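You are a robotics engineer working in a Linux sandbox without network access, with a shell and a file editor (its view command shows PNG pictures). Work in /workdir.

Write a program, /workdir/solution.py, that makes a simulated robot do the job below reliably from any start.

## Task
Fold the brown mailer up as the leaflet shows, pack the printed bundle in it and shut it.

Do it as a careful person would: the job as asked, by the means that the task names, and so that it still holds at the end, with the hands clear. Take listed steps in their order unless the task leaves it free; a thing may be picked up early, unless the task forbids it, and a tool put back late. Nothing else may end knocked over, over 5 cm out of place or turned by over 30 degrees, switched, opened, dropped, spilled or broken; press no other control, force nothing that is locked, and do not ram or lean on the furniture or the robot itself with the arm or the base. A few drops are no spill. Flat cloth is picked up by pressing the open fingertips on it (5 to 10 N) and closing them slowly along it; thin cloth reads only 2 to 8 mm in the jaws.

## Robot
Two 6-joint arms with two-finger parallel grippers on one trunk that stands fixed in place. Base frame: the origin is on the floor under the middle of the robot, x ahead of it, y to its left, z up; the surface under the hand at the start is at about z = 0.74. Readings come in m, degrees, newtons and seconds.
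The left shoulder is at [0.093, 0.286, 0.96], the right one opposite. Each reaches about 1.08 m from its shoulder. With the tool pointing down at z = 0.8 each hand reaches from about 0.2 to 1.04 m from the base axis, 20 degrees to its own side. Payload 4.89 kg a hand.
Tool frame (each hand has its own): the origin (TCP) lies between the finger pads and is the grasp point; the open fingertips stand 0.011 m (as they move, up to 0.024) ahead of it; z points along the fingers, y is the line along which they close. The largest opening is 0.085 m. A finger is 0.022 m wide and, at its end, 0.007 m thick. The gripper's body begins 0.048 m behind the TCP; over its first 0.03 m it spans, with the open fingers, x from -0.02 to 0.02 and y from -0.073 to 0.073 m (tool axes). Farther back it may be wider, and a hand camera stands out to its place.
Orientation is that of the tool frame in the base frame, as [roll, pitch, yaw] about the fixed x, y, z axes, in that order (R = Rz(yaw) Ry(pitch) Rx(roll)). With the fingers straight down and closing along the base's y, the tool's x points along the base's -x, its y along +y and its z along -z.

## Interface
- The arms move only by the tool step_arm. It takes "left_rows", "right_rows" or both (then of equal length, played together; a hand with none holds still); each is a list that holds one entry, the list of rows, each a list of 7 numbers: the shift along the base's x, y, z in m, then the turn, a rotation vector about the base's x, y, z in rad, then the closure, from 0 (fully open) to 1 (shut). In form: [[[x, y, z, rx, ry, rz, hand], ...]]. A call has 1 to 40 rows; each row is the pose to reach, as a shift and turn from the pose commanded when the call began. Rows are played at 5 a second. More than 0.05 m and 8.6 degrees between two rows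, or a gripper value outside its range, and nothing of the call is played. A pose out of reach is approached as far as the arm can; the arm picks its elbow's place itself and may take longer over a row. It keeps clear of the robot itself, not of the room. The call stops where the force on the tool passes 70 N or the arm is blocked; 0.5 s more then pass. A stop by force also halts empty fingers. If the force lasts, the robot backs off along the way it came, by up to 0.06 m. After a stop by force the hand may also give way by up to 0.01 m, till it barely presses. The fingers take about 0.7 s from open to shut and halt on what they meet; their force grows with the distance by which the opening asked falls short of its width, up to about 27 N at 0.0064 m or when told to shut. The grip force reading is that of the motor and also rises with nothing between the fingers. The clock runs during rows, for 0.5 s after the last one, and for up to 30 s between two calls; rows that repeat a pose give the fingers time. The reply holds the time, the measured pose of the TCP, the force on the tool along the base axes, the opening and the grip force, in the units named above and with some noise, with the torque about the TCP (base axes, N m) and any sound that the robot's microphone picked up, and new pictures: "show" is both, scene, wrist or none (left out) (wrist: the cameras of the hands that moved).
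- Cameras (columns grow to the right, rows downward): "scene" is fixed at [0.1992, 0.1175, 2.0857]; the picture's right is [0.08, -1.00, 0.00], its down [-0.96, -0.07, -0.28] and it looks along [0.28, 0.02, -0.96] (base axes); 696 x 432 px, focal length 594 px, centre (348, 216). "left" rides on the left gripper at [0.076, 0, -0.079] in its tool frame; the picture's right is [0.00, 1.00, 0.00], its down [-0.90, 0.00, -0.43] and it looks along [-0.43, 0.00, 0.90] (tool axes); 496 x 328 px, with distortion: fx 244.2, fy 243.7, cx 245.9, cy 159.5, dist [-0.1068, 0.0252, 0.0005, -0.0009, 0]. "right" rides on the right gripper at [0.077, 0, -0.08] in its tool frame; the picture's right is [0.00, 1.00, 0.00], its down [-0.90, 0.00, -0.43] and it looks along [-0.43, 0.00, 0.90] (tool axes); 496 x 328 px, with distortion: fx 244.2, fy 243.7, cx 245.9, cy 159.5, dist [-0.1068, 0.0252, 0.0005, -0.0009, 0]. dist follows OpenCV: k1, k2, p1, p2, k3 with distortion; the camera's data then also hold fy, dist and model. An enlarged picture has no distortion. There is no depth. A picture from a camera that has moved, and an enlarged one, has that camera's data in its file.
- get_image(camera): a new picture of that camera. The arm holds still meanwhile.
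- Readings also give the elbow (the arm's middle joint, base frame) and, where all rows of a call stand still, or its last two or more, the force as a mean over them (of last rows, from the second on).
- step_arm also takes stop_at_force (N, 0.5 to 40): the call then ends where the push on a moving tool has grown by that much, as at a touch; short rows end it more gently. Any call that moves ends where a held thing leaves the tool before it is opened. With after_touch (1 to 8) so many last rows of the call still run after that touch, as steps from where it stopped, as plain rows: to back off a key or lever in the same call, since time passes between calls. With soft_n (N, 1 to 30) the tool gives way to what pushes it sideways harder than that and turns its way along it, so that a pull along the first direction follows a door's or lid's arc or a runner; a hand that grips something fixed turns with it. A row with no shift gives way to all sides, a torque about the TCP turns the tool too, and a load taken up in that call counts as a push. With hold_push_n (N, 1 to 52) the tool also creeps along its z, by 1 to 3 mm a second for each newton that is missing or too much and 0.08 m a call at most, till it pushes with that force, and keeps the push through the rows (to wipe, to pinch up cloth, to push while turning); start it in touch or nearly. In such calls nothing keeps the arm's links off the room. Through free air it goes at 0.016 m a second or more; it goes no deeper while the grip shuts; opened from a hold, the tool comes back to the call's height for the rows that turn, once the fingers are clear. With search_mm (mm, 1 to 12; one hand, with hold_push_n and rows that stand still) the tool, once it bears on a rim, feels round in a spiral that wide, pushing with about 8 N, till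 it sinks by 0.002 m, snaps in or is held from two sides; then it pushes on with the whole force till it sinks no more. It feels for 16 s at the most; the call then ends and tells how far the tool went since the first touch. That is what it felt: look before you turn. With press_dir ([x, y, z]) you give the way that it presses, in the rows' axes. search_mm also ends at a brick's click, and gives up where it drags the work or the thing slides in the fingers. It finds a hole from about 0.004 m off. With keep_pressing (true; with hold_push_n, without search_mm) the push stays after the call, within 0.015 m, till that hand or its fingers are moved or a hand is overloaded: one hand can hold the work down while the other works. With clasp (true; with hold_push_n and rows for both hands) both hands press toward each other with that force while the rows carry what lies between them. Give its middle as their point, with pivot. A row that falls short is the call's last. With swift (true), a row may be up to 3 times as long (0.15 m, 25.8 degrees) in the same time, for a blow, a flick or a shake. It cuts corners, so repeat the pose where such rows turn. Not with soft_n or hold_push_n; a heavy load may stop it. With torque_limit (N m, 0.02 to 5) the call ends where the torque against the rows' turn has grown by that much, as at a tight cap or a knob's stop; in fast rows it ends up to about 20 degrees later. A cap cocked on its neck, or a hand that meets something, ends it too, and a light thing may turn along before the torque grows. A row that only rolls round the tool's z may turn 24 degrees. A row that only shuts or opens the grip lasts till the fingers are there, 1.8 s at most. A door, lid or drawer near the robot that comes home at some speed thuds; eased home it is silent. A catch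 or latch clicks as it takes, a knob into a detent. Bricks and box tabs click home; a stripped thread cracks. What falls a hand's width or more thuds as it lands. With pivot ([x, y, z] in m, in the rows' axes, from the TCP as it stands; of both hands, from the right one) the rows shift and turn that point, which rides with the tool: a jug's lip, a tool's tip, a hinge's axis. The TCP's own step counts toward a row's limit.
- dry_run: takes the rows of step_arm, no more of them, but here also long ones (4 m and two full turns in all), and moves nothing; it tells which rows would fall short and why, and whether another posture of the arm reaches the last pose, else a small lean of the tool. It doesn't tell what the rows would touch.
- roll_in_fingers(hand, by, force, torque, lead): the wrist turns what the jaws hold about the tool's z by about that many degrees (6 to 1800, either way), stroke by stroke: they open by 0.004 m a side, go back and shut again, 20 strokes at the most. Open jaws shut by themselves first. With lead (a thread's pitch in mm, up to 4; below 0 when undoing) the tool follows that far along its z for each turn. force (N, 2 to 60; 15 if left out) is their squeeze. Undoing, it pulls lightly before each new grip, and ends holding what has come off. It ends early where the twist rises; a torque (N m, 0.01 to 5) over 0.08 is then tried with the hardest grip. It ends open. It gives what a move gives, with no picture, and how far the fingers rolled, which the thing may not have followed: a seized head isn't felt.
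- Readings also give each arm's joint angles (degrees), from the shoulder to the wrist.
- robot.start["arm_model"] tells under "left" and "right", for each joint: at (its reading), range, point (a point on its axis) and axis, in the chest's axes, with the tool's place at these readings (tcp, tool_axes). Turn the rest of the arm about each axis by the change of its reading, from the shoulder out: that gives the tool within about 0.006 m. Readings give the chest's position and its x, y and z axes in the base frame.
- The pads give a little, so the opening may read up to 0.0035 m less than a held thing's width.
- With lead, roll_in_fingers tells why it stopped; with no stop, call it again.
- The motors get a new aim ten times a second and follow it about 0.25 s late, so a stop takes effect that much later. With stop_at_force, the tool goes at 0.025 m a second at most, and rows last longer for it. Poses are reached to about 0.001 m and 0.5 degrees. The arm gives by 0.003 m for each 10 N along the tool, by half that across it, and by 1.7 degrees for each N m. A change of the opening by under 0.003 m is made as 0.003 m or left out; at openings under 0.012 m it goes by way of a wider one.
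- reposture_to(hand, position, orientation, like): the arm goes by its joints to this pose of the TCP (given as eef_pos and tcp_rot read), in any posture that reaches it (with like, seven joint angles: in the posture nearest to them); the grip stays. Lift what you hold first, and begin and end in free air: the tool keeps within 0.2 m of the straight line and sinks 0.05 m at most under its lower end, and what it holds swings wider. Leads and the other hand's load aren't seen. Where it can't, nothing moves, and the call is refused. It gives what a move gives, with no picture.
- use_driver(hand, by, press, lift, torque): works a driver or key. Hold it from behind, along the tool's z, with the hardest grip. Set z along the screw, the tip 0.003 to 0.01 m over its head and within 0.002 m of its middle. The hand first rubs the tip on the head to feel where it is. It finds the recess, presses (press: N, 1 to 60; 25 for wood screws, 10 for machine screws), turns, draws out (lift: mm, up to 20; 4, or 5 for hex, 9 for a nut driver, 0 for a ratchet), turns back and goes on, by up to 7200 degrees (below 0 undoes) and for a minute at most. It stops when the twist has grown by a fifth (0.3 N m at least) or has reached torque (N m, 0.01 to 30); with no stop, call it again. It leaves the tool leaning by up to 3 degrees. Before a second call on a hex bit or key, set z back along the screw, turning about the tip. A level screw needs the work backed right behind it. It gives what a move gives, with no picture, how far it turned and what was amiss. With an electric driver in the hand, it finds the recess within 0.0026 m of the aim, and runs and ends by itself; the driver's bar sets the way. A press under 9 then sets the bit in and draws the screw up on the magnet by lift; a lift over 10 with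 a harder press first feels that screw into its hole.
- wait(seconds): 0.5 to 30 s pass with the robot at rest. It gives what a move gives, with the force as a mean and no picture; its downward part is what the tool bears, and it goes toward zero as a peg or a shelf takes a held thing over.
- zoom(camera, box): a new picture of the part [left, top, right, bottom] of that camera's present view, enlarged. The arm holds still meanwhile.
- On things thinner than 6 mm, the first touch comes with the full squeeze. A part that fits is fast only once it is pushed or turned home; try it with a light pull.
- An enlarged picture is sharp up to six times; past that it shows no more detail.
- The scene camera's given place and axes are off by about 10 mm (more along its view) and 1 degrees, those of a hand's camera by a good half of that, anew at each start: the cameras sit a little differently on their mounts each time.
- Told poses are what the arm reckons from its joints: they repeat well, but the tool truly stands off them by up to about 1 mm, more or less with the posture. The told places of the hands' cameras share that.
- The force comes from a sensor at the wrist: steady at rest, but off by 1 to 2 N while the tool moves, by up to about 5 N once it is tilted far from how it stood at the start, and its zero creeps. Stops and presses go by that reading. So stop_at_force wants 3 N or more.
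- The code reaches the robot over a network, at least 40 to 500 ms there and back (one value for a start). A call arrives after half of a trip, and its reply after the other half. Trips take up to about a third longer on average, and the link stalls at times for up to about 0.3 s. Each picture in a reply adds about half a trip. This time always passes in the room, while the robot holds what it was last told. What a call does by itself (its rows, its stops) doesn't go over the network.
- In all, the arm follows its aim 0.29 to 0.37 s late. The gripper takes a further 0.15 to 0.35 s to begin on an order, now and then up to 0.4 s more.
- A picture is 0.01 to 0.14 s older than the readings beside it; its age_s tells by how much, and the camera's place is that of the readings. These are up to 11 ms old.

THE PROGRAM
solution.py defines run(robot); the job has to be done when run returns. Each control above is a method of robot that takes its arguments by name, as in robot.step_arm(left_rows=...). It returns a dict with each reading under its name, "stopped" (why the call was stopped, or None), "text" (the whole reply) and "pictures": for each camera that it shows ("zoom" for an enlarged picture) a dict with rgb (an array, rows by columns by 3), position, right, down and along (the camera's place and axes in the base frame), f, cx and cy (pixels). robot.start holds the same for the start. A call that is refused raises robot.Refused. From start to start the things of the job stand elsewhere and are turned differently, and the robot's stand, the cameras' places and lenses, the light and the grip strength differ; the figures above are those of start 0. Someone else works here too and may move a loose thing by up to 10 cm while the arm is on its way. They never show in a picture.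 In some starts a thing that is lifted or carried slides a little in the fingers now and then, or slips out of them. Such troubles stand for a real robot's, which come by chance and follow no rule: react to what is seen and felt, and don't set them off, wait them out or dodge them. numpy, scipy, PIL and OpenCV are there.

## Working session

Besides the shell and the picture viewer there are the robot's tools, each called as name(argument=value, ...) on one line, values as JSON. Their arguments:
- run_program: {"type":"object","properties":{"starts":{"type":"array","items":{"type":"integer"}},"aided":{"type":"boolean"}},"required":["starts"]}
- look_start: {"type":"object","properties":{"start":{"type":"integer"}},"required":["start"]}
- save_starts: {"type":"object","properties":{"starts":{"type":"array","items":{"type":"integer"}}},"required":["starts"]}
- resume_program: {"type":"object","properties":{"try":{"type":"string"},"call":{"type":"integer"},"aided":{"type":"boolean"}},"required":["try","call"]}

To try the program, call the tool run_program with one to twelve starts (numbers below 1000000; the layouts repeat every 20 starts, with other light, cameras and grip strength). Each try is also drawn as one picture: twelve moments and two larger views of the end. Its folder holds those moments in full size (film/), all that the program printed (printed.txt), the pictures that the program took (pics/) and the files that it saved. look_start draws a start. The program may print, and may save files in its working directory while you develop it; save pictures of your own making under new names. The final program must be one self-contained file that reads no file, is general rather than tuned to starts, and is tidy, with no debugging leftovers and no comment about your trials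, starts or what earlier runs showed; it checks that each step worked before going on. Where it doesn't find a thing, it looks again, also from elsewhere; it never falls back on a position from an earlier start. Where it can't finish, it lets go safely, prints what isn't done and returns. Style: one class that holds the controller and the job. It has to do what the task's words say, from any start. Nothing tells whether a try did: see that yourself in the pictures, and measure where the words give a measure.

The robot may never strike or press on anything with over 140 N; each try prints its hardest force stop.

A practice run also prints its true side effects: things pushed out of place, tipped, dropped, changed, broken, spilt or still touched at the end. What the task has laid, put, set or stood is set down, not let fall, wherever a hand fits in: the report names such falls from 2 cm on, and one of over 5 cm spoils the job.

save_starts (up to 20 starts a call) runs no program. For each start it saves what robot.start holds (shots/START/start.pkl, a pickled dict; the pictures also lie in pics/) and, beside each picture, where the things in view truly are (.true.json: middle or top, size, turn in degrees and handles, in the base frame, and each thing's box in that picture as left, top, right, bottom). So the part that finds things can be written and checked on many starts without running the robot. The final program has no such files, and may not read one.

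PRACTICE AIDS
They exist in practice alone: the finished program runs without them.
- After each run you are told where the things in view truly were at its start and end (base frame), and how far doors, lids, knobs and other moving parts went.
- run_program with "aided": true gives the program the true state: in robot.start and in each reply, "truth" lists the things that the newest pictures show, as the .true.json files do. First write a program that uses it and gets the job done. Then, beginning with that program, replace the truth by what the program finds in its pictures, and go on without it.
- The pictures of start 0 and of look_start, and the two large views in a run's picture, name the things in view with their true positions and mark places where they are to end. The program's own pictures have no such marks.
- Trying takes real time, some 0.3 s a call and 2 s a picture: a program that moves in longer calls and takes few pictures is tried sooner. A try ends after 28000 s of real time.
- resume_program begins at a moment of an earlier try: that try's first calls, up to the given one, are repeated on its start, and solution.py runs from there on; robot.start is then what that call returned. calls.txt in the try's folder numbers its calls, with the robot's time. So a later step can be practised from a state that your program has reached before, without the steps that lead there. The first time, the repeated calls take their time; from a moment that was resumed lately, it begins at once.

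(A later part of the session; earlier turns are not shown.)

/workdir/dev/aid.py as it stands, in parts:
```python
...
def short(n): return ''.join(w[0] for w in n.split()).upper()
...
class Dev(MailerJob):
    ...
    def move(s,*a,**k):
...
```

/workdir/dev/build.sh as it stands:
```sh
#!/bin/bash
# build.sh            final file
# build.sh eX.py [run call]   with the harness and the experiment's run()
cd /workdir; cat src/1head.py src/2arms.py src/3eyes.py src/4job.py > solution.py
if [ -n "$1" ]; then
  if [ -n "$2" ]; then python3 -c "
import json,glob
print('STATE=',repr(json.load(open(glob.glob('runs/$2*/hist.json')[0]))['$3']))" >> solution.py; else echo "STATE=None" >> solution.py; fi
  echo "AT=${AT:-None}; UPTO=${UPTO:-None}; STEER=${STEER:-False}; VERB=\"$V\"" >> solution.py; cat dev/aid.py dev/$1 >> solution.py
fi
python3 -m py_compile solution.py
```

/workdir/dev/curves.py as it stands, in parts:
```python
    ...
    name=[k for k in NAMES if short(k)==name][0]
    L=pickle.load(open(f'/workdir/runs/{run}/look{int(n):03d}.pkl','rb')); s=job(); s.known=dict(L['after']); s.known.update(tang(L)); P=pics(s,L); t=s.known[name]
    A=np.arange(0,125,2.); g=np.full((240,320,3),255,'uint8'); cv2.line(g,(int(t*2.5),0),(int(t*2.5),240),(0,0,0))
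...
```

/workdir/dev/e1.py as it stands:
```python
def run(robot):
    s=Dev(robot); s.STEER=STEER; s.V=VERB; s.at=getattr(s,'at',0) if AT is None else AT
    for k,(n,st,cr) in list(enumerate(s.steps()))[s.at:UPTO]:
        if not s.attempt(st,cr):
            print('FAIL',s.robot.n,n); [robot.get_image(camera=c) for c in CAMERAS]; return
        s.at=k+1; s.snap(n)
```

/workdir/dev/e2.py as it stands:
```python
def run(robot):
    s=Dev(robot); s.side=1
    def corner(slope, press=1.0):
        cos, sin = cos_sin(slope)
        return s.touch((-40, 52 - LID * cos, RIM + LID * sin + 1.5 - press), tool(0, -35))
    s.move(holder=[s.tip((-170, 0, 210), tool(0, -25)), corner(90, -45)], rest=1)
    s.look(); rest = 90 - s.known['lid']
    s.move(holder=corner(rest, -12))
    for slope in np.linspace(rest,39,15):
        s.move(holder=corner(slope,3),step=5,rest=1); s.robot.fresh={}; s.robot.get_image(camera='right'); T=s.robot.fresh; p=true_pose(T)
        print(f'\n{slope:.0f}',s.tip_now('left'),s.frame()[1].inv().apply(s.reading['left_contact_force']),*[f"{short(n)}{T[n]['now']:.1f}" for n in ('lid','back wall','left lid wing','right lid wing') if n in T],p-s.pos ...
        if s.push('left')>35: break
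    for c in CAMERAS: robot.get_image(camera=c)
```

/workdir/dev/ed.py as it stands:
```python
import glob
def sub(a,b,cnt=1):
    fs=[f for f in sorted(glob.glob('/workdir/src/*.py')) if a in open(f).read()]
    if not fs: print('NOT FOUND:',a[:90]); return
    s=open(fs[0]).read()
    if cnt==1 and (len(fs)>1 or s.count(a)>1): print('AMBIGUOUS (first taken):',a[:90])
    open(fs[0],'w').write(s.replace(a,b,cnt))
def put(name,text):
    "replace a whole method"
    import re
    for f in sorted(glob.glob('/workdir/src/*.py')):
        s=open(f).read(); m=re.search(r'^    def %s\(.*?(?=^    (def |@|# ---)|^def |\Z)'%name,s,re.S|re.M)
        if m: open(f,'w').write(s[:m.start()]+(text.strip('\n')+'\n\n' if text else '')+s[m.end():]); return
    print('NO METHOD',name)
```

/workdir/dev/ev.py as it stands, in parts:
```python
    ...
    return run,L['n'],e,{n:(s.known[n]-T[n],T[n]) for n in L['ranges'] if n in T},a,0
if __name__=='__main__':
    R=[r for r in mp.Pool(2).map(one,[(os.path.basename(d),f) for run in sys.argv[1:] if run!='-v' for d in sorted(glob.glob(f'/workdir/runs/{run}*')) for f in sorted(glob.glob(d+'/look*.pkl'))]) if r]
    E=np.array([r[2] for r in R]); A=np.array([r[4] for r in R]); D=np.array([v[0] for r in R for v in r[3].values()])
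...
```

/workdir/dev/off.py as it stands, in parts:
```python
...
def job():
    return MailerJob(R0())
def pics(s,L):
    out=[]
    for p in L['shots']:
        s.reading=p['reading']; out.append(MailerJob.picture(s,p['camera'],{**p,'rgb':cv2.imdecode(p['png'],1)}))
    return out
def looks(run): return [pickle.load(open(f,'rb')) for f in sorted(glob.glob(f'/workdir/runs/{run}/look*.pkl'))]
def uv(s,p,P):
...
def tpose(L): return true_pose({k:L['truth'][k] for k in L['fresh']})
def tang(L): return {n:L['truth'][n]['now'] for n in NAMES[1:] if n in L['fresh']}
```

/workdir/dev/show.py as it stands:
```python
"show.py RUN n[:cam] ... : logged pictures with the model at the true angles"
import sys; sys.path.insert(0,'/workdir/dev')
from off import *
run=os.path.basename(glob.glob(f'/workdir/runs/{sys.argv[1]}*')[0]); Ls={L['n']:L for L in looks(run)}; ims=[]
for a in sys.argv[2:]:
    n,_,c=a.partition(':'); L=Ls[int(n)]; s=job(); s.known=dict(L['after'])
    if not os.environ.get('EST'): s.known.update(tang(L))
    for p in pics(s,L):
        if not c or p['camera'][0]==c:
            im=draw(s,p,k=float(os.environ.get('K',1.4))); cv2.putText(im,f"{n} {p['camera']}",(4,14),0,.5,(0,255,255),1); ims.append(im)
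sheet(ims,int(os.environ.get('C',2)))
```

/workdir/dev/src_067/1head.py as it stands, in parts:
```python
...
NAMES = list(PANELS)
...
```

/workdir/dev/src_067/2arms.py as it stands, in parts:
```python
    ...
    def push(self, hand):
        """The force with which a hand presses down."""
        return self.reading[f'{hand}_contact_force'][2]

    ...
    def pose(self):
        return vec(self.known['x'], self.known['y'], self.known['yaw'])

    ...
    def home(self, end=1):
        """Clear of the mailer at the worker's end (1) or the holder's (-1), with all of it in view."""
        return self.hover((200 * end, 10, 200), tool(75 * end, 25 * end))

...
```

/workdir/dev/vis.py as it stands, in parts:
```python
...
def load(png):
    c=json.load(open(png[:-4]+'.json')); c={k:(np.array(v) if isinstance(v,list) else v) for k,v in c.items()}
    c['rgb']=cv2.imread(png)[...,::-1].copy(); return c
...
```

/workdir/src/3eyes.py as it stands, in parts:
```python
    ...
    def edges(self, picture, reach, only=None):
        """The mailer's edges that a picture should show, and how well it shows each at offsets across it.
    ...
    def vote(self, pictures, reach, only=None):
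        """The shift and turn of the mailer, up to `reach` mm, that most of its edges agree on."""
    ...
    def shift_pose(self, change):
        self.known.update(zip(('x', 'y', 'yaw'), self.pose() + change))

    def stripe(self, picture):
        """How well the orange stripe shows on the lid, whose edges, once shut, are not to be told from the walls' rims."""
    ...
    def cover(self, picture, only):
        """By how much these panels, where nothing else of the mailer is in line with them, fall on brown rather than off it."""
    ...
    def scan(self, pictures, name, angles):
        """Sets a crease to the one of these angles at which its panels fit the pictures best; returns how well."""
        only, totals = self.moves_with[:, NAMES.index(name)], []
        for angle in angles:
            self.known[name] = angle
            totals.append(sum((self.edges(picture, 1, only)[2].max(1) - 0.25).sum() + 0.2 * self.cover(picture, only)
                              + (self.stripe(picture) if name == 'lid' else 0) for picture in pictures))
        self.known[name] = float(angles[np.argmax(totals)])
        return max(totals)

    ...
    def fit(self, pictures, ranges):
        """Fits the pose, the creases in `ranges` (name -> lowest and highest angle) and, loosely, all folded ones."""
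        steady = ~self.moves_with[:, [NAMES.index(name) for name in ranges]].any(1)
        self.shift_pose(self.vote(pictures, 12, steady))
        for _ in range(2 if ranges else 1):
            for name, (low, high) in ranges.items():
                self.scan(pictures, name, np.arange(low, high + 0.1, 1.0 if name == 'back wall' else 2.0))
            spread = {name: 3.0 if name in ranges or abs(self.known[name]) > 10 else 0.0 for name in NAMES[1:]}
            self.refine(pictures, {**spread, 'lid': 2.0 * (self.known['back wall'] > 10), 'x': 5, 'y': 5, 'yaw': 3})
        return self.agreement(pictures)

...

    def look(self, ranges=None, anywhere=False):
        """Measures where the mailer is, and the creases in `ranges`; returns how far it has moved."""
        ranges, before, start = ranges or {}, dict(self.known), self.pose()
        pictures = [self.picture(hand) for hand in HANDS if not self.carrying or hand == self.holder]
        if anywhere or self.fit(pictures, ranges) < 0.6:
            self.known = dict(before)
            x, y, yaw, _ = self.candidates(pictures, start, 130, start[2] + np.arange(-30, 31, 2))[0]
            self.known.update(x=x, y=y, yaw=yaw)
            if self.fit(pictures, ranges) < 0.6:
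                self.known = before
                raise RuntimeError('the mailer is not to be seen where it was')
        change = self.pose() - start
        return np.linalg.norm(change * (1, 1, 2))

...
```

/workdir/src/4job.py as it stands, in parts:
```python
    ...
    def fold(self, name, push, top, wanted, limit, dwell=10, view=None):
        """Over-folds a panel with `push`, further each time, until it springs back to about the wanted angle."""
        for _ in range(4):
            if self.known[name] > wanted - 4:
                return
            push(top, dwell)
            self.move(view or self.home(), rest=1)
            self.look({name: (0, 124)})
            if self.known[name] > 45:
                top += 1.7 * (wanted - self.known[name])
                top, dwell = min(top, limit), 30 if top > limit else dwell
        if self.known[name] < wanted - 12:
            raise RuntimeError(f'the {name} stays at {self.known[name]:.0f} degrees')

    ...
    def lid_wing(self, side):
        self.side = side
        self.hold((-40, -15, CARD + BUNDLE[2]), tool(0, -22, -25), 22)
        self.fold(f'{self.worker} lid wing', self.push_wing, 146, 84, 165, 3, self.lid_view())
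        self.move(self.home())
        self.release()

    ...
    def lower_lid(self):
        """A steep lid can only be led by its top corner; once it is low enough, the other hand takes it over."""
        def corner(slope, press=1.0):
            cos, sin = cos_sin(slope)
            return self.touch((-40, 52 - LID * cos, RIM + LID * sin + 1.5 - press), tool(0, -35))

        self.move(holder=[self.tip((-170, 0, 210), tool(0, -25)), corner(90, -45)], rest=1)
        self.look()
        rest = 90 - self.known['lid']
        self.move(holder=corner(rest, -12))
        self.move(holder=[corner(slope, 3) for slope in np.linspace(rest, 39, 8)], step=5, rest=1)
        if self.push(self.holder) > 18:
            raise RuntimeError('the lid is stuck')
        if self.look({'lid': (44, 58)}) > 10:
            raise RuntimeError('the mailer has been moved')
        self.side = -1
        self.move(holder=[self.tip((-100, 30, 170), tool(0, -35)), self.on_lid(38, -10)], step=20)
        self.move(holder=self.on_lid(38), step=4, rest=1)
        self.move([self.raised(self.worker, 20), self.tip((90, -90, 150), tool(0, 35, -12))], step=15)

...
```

resume_program(try="072_start40", call=335, aided=true)

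```text
start 40: the program ran to its end; ended at 750 s after 33 calls; force stops 0; side effects: pk box lid is still touched; pk box flap is still touched; picture: runs/073_start40/film.png
truly, at the start (base frame, m): brown mailer middle [0.491, 0.186, 0.741], turned -111.0 degrees; printed bundle middle [0.544, -0.158, 0.766], turned 76.0 degrees; brown mailer inside top [0.495, 0.185, 0.743], turned -111.0 degrees; bundle board middle [0.544, -0.158, 0.743], turned -14.0 degrees; brown mailer right lid wing middle [0.586, 0.004, 0.741], turned to 0.0 degrees (shut 90.0, open 0.0); brown mailer right back ear middle [0.509, 0.022, 0.741], turned to 0.0 degrees (shut 90.0, open 0.0); brown mailer left inner wall middle [0.569, 0.384, 0.741], turned to 0.0 degrees (shut 90.0, open 0.0); brown mailer right inner wall middle [0.413, -0.012, 0.741], turned to 0.0 degrees (shut 90.0, open 0.0); brown mailer right wall top middle [0.424, 0.015, 0.741], turned to 0.0 degrees (shut 90.0, open 0.0); brown mailer left wall top middle [0.558, 0.357, 0.741], turned to 0.0 degrees (shut 90.0, open 0.0); brown mailer right outer wall middle [0.435, 0.043, 0.741], turned to -0.0 degrees (shut 90.0, open 0.0); brown mailer left back ear middle [0.616, 0.294, 0.741], turned to 0.0 degrees (shut 90.0, open 0.0); brown mailer left outer wall middle [0.547, 0.33, 0.741], turned to -0.0 degrees (shut 90.0, open 0.0); brown mailer left lid wing middle [0.685, 0.255, 0.741], turned to 0.0 degrees (shut 90.0, open 0.0); brown mailer left front ear middle [0.473, 0.35, 0.741], turned to -0.0 degrees (shut 90.0, open 0.0); brown mailer lid middle [0.635, 0.13, 0.741], turned to -0.0 degrees (shut 90.0, open 0.0)
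truly, at the end (base frame, m): brown mailer middle [0.47, 0.286, 0.742], turned -90.0 degrees; printed bundle middle [0.466, 0.288, 0.764], turned 90.0 degrees; brown mailer tuck flap middle [0.446, 0.286, 0.869], turned to 86.7 degrees (shut 90.0, open 0.0); brown mailer lid middle [0.493, 0.286, 0.839], turned to 29.7 degrees (shut 90.0, open 0.0); brown mailer left lid wing middle [0.476, 0.403, 0.829], turned to 87.1 degrees (shut 90.0, open 0.0); brown mailer left wall top middle [0.469, 0.41, 0.795], turned to 94.7 degrees (shut 90.0, open 0.0); brown mailer front wall middle [0.418, 0.286, 0.768], turned to 89.5 degrees (shut 90.0, open 0.0); brown mailer left inner wall middle [0.469, 0.406, 0.769], turned to 84.5 degrees (shut 90.0, open 0.0); brown mailer left outer wall middle [0.469, 0.413, 0.769], turned to 89.5 degrees (shut 90.0, open 0.0); brown mailer left front ear middle [0.44, 0.41, 0.767], turned to 89.4 degrees (shut 90.0, open 0.0); brown mailer right lid wing middle [0.477, 0.166, 0.829], turned to 78.6 degrees (shut 90.0, open 0.0); brown mailer right wall top middle [0.47, 0.162, 0.795], turned to 96.5 degrees (shut 90.0, open 0.0); brown mailer right outer wall middle [0.47, 0.158, 0.769], turned to 89.4 degrees (shut 90.0, open 0.0); brown mailer right inner wall middle [0.47, 0.165, 0.769], turned to 82.8 degrees (shut 90.0, open 0.0); bundle board middle [0.544, -0.158, 0.743], turned -14.0 degrees; mailer leaflet middle [0.879, 0.208, 0.873], turned -102.0 degrees
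truly, parts that move: brown mailer right lid wing turns from 90 (shut) to 0 (open) degrees: 0 at the start, 0 to 140.4 on the way, 78.6 at the end; brown mailer right back ear turns from 90 (shut) to 0 (open) degrees: 0 at the start, -27.8 to 149.8 on the way, 89.4 at the end; brown mailer left inner wall turns from 90 (shut) to 0 (open) degrees: 0 at the start, -17.3 to 109.6 on the way, 84.5 at the end; brown mailer right inner wall turns from 90 (shut) to 0 (open) degrees: 0 at the start, 0 to 109.7 on the way, 82.8 at the end; brown mailer right wall top turns from 90 (shut) to 0 (open) degrees: 0 at the start, 0 to 99.2 on the way, 96.5 at the end; brown mailer left wall top turns from 90 (shut) to 0 (open) degrees: 0 at the start, -13.1 to 99.1 on the way, 94.7 at the end; brown mailer right outer wall turns from 90 (shut) to 0 (open) degrees: -0 at the start, -0 to 90.4 on the way, 89.4 at the end; brown mailer left back ear turns from 90 (shut) to 0 (open) degrees: 0 at the start, -27.8 to 153.7 on the way, 89.5 at the end

89 [-34.2  50.3 157.9] [ 1.5 -1.3  6.1] L-0.8 BW89.4 LLW87.1 RLW80.0 [ 2.1  0.1 -0.4] [0.468, 0.288, 0.763]
86 [-34.3  44.4 156.7] [ 2.3 -0.   7.5] L1.7 BW89.9 LLW87.1 RLW80.0 [ 2.1  0.1 -0.4] [0.468, 0.288, 0.763]
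82 [-34.3  39.4 156.4] [1.1 0.3 6.4] L3.6 BW90.6 LLW87.1 RLW80.0 [ 2.1  0.1 -0.4] [0.468, 0.288, 0.763]
78 [-34.2  32.7 155.8] [1.7 1.2 7.1] L6.1 BW91.4 LLW87.1 RLW80.0 [ 2.1  0.1 -0.4] [0.468, 0.288, 0.763]
75 [-34.5  26.6 154.5] [2.3 0.9 8.7] L9.7 BW91.5 LLW87.1 RLW80.0 [ 2.1  0.1 -0.4] [0.468, 0.288, 0.763]
71 [-34.3  20.9 153.1] [2.4 0.7 9.6] L13.0 BW91.5 LLW87.1 RLW80.0 [ 2.1  0.1 -0.4] [0.468, 0.288, 0.763]
68 [-34.4  14.7 151.4] [ 1.6  0.5 10. ] L16.7 BW91.5 LLW87.1 RLW80.0 [ 2.1  0.1 -0.4] [0.468, 0.288, 0.763]
64 [-34.5   8.9 149.4] [ 3.  -1.4 13.1] L20.2 BW91.5 LLW87.1 RLW80.0 [ 2.1  0.1 -0.4] [0.468, 0.288, 0.763]
61 [-34.5   3.5 146.8] [ 3.  -2.3 13.8] L23.7 BW91.5 LLW87.1 RLW80.0 [ 2.1  0.1 -0.4] [0.468, 0.288, 0.763]
57 [-34.7  -2.6 144. ] [ 2.  -2.9 13.7] L27.5 BW91.4 LLW87.1 RLW80.0 [ 2.1  0.1 -0.4] [0.468, 0.288, 0.763]
53 [-34.7  -5.1 141.7] [ 3.7  3.9 18.2] L29.3 BW91.5 LLW87.1 RLW79.7 [ 2.1  0.3 -0.3] [0.468, 0.288, 0.763]
50 [-34.8  -6.5 141.7] [ 4.8  9.7 27. ] L29.6 BW91.5 LLW87.1 RLW79.3 [ 1.7  0.5 -0.3] [0.467, 0.288, 0.763]
46 [-35.1  -9.3 142.3] [ 7.6 14.1 40.8] L29.7 BW91.5 LLW87.1 RLW78.9 [ 1.5  0.7 -0.2] [0.467, 0.288, 0.764]
```

```bash
cd /workdir; cd dev; cat > t2.py <<'EOF'
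from off import *
i=NAMES.index('lid'); only=None
for run,n in [a.split(':') for a in sys.argv[1:]]:
    L=pickle.load(open(f'/workdir/runs/{run}/look{int(n):03d}.pkl','rb'))
    s=job(); s.known=dict(L['after']); s.known.update({k:v for k,v in tang(L).items() if k!='lid'}); P=pics(s,L); only=s.moves_with[:,i]
    print(run,n,'true',L['truth']['lid']['now'],'lid' in L['fresh'])
    A=[0,6,12,14,20,30,40,50,52,60,70,80,86,91]; R=[]
    for a in A:
        s.known['lid']=a
        R.append([a,sum((s.edges(p,1,only)[2].max(1)-.25).sum() for p in P),sum(.2*s.cover(p,only) for p in P),sum(s.stripe(p) for p in P)])
    R=np.array(R); print(np.round(R.T).astype(int))
EOF
python3 t2.py 072_start40:345 072_start40:355 072_start40:387 072_start33:341 072_start35:340 072_start33:325; python3 show.py 072_start33 341
```

```text
072_start40 345 true 25.6 False
[[  0   6  12  14  20  30  40  50  52  60  70  80  86  91]
 [ -7   0  29  37   6  -1  -5  -9  -7  -7   1  47  77 101]
 [  0   0   1   2   0  -2  -5  -7  -7  -8  -5  -1   0   0]
 [  0   0   0   0   0 -13 -35 -41 -42 -48 -45 -54 -56 -57]]
072_start40 355 true 24.9 False
[[  0   6  12  14  20  30  40  50  52  60  70  80  86  91]
 [-14  -5  32  38  -2  12  -9  -7  -9 -13 -15  36  53  70]
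 [  0   0   0   0  -1  -2  -5  -6  -7  -7  -5  -2   0   0]
 [  0   0   0   0   0   0 -30 -33 -33 -38 -43 -48 -51 -54]]
072_start40 387 true 13.4 True
[[  0   6  12  14  20  30  40  50  52  60  70  80  86  91]
 [-10   7  20  29  20  11   7   6  17   9   0  29  53  53]
 [  5   4   4   3   2   0  -1  -2  -3  -3  -2   0   0   0]
 [  0   0   0   0   0 -37 -32 -31 -30 -50 -51 -54 -56 -59]]
072_start33 341 true 91.3 True
[[  0   6  12  14  20  30  40  50  52  60  70  80  86  91]
 [  2   4   6   8  14   3  -1   0   1  -2  13  73  99  54]
 [  0   0  -1  -1  -2  -4  -6  -7  -7  -7  -4   0   0   0]
 [  0   0   0   0   0 -11   4  34  39  48  55  60  66  68]]
072_start35 340 true 91.2 True
[[  0   6  12  14  20  30  40  50  52  60  70  80  86  91]
 [  2   5  11   7   9  11  -1  -4  -3  -3   8  85 106  85]
 [  0   0  -1  -1  -2  -4  -5  -7  -7  -7  -4  -1   0   0]
 [  0   0   0   0   0 -10   2  30  33  43  50  63  68  69]]
072_start33 325 true 49.7 True
[[  0   6  12  14  20  30  40  50  52  60  70  80  86  91]
 [ -6  -3  -3  -6 -11  -8   2  79  69  37  41  26  29  33]
 [-12 -12  -9  -7  -3   0   2   3   4   3   2   1   0   0]
 [  0   0   0   0   0  -1  14  17  18  11 -32 -45 -51 -55]]
```

View /workdir/dev/a.png

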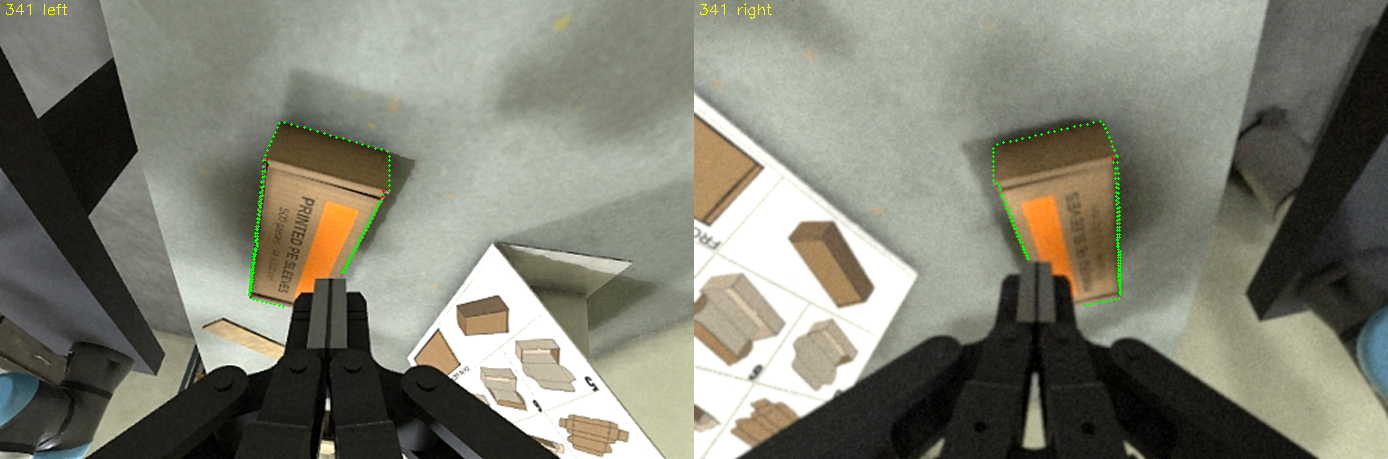

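```bash
cd /workdir && PYTHONPATH=dev python3 - <<'EOF'
from ed import *
sub("(self.stripe(picture) if name == 'lid' else 0)","(2.5 * self.stripe(picture) if name == 'lid' else 0)")
sub("self.push_wing, 146, 84, 165, 3","self.push_wing, 152, 86.5, 165, 3")
sub('''        self.move(holder=[corner(slope, 3) for slope in np.linspace(rest, 39, 8)], step=5, rest=1)
        if self.push(self.holder) > 18:
            raise RuntimeError('the lid is stuck')
''','''        for slope in np.linspace(rest, 39, 9):
            self.move(holder=corner(slope, 3), step=5)
            if self.push(self.holder) > 24:
                raise RuntimeError('the lid is stuck')
''')
EOF
dev/build.sh e1.py; cd dev; cat > t3.py <<'EOF'
"margins of the scans: best score near the true angle minus best score 12+ degrees away"
from off import *
import multiprocessing as mp
def one(a):
    run,f=a; L=pickle.load(open(f,'rb'))
    if L['tag']!='look' or L['anywhere'] or not L['ranges']: return []
    s=job(); P=pics(s,L)[:2]; T=tang(L); s.known=dict(L['before']); out=[]
    if tpose(L) is None or np.abs((s.pose()-tpose(L))*(1,1,2)).max()>12: return []
    s.shift_pose(s.vote(P,12,~s.moves_with[:,[NAMES.index(n) for n in L['ranges']]].any(1)))
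    for name,(lo,hi) in L['ranges'].items():
        if name not in T: continue
        A=np.arange(lo,hi+.1,1. if name=='back wall' else 2.); sc=np.array([s.scan(P,name,[a]) for a in A]); d=np.abs(A-T[name]); s.known[name]=T[name]
        if (d>12).any() and (d<7).any(): out.append((short(name),round(T[name],-1),sc[d<7].max()-sc[d>12].max(),run,L['n'],A[d>12][sc[d>12].argmax()]))
    return out
if __name__=='__main__':
    R=sum(mp.Pool(2).map(one,[(os.path.basename(d),f) for run in sys.argv[1:] for d in sorted(glob.glob(f'/workdir/runs/{run}*')) for f in sorted(glob.glob(d+'/look*.pkl'))]),[])
    for key in sorted({r[:2] for r in R}):
        r=sorted([x for x in R if x[:2]==key],key=lambda x:x[2]); print(key,len(r),'median %.1f'%r[len(r)//2][2],' worst',*['%.1f %s@%d->%d;'%x[2:] for x in r[:2]])
EOF
timeout 560 python3 t3.py 072 070 067
```

```text
('BW', 20.0) 32 median 36.3  worst 23.7 072_start36@74->7; 26.7 070_start31@73->7;
('BW', 80.0) 13 median 28.7  worst 20.5 072_start39@164->103; 24.8 070_start32@163->99;
('BW', 90.0) 34 median 16.1  worst 7.7 072_start29@91->75; 8.7 070_start28@153->101;
('FW', 80.0) 14 median 42.7  worst 33.9 072_start40@165->66; 34.0 070_start31@143->98;
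('FW', 90.0) 30 median 29.7  worst 14.2 067_start2@58->100; 21.1 072_start29@58->100;
('L', 90.0) 13 median 61.0  worst 40.3 067_start6@367->78; 50.9 072_start33@341->78;
('LBE', -20.0) 2 median 12.9  worst 10.6 067_start2@121->-32; 12.9 067_start2@127->-32;
('LBE', -10.0) 26 median 10.8  worst 8.0 067_start6@131->-26; 8.6 072_start37@121->-26;
('LBE', 90.0) 14 median 8.3  worst 3.9 067_start6@145->100; 5.7 072_start40@145->6;
('LFE', -10.0) 28 median 11.2  worst 7.2 067_start6@137->4; 7.5 070_start31@115->0;
('LFE', 90.0) 14 median 2.4  worst 0.6 072_start40@153->104; 1.1 067_start6@153->104;
('LLW', 80.0) 14 median 6.8  worst 0.5 072_start33@276->54; 1.8 072_start40@286->50;
('LLW', 90.0) 3 median 5.8  worst 5.4 072_start40@293->74; 5.8 067_start6@295->74;
('LOW', 30.0) 10 median 20.0  worst 14.0 067_start3@177->10; 14.1 067_start6@187->6;
('LOW', 40.0) 2 median 19.0  worst 15.9 072_start39@186->4; 19.0 070_start27@177->22;
('LWT', -0.0) 2 median 0.2  worst -7.7 070_start28@167->40; 0.2 072_start40@187->40;
('RBE', -20.0) 2 median 16.2  worst 12.1 067_start2@96->-6; 16.2 067_start2@101->0;
('RBE', -10.0) 26 median 14.1  worst 9.8 070_start28@86->-2; 11.3 072_start40@106->0;
('RBE', 90.0) 14 median 5.2  worst 1.2 072_start36@119->76; 1.2 070_start31@98->76;
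('RFE', -10.0) 28 median 10.4  worst 6.4 070_start32@109->0; 7.4 072_start39@110->4;
('RFE', 90.0) 10 median 5.1  worst 2.2 070_start32@125->18; 2.5 072_start36@127->110;
('RFE', 100.0) 4 median 3.1  worst 2.4 067_start2@117->110; 2.6 067_start3@117->124;
('RLW', 80.0) 15 median 5.8  worst -1.2 067_start2@297->64; 2.8 067_start6@311->54;
('RLW', 90.0) 6 median 10.6  worst 6.3 070_start31@285->98; 6.4 070_start32@305->100;
('TF', 20.0) 13 median 19.0  worst 2.3 067_start2@321->38; 9.3 070_start31@302->38;
('TF', 30.0) 1 median 24.8  worst 24.8 070_start28@298->12;
('TF', 80.0) 14 median 14.4  worst 3.7 072_start33@316->116; 6.6 070_start31@309->102;
```

```bash
cd /workdir && PYTHONPATH=dev python3 - <<'EOF'
from ed import *
put('scan','''
    def scan(self, pictures, name, angles, expected=None):
        """Sets a crease to the one of these angles at which its panels fit the pictures best; returns how well."""
        only = self.moves_with[:, NAMES.index(name)]
        totals = np.zeros(len(angles)) if expected is None else 5 * np.exp(-((angles - expected) / 14) ** 4)
        for index, angle in enumerate(angles):
            self.known[name] = angle
            for picture in pictures:
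                totals[index] += (self.edges(picture, 1, only)[2].max(1) - 0.25).sum() + 0.2 * self.cover(picture, only)
                totals[index] += 2.5 * self.stripe(picture) if name == 'lid' else 0
        self.known[name] = float(angles[totals.argmax()])
        return totals.max()
''')
sub('''        self.shift_pose(self.vote(pictures, 12, steady))
        for _ in range(2 if ranges else 1):
            for name, (low, high) in ranges.items():
                self.scan(pictures, name, np.arange(low, high + 0.1, 1.0 if name == 'back wall' else 2.0))
''','''        expected = dict(self.known)
        self.shift_pose(self.vote(pictures, 12, steady))
        for _ in range(2 if ranges else 1):
            for name, (low, high) in ranges.items():
                self.scan(pictures, name, np.arange(low, high + 0.1, 1.0 if name == 'back wall' else 2.0), expected[name])
''')
sub('''            self.move(view or self.home(), rest=1)
            self.look({name: (0, 124)})
            if self.known[name] > 45:
                top += 1.7 * (wanted - self.known[name])
''','''            self.move(view or self.home(), rest=1)
            self.known[name] = wanted
            self.look({name: (0, 124)})
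            if self.known[name] > 45:
                top += min(1.5 * (wanted - self.known[name]), 10)
''')
EOF
dev/build.sh e1.py
```

```text
(no output)
```

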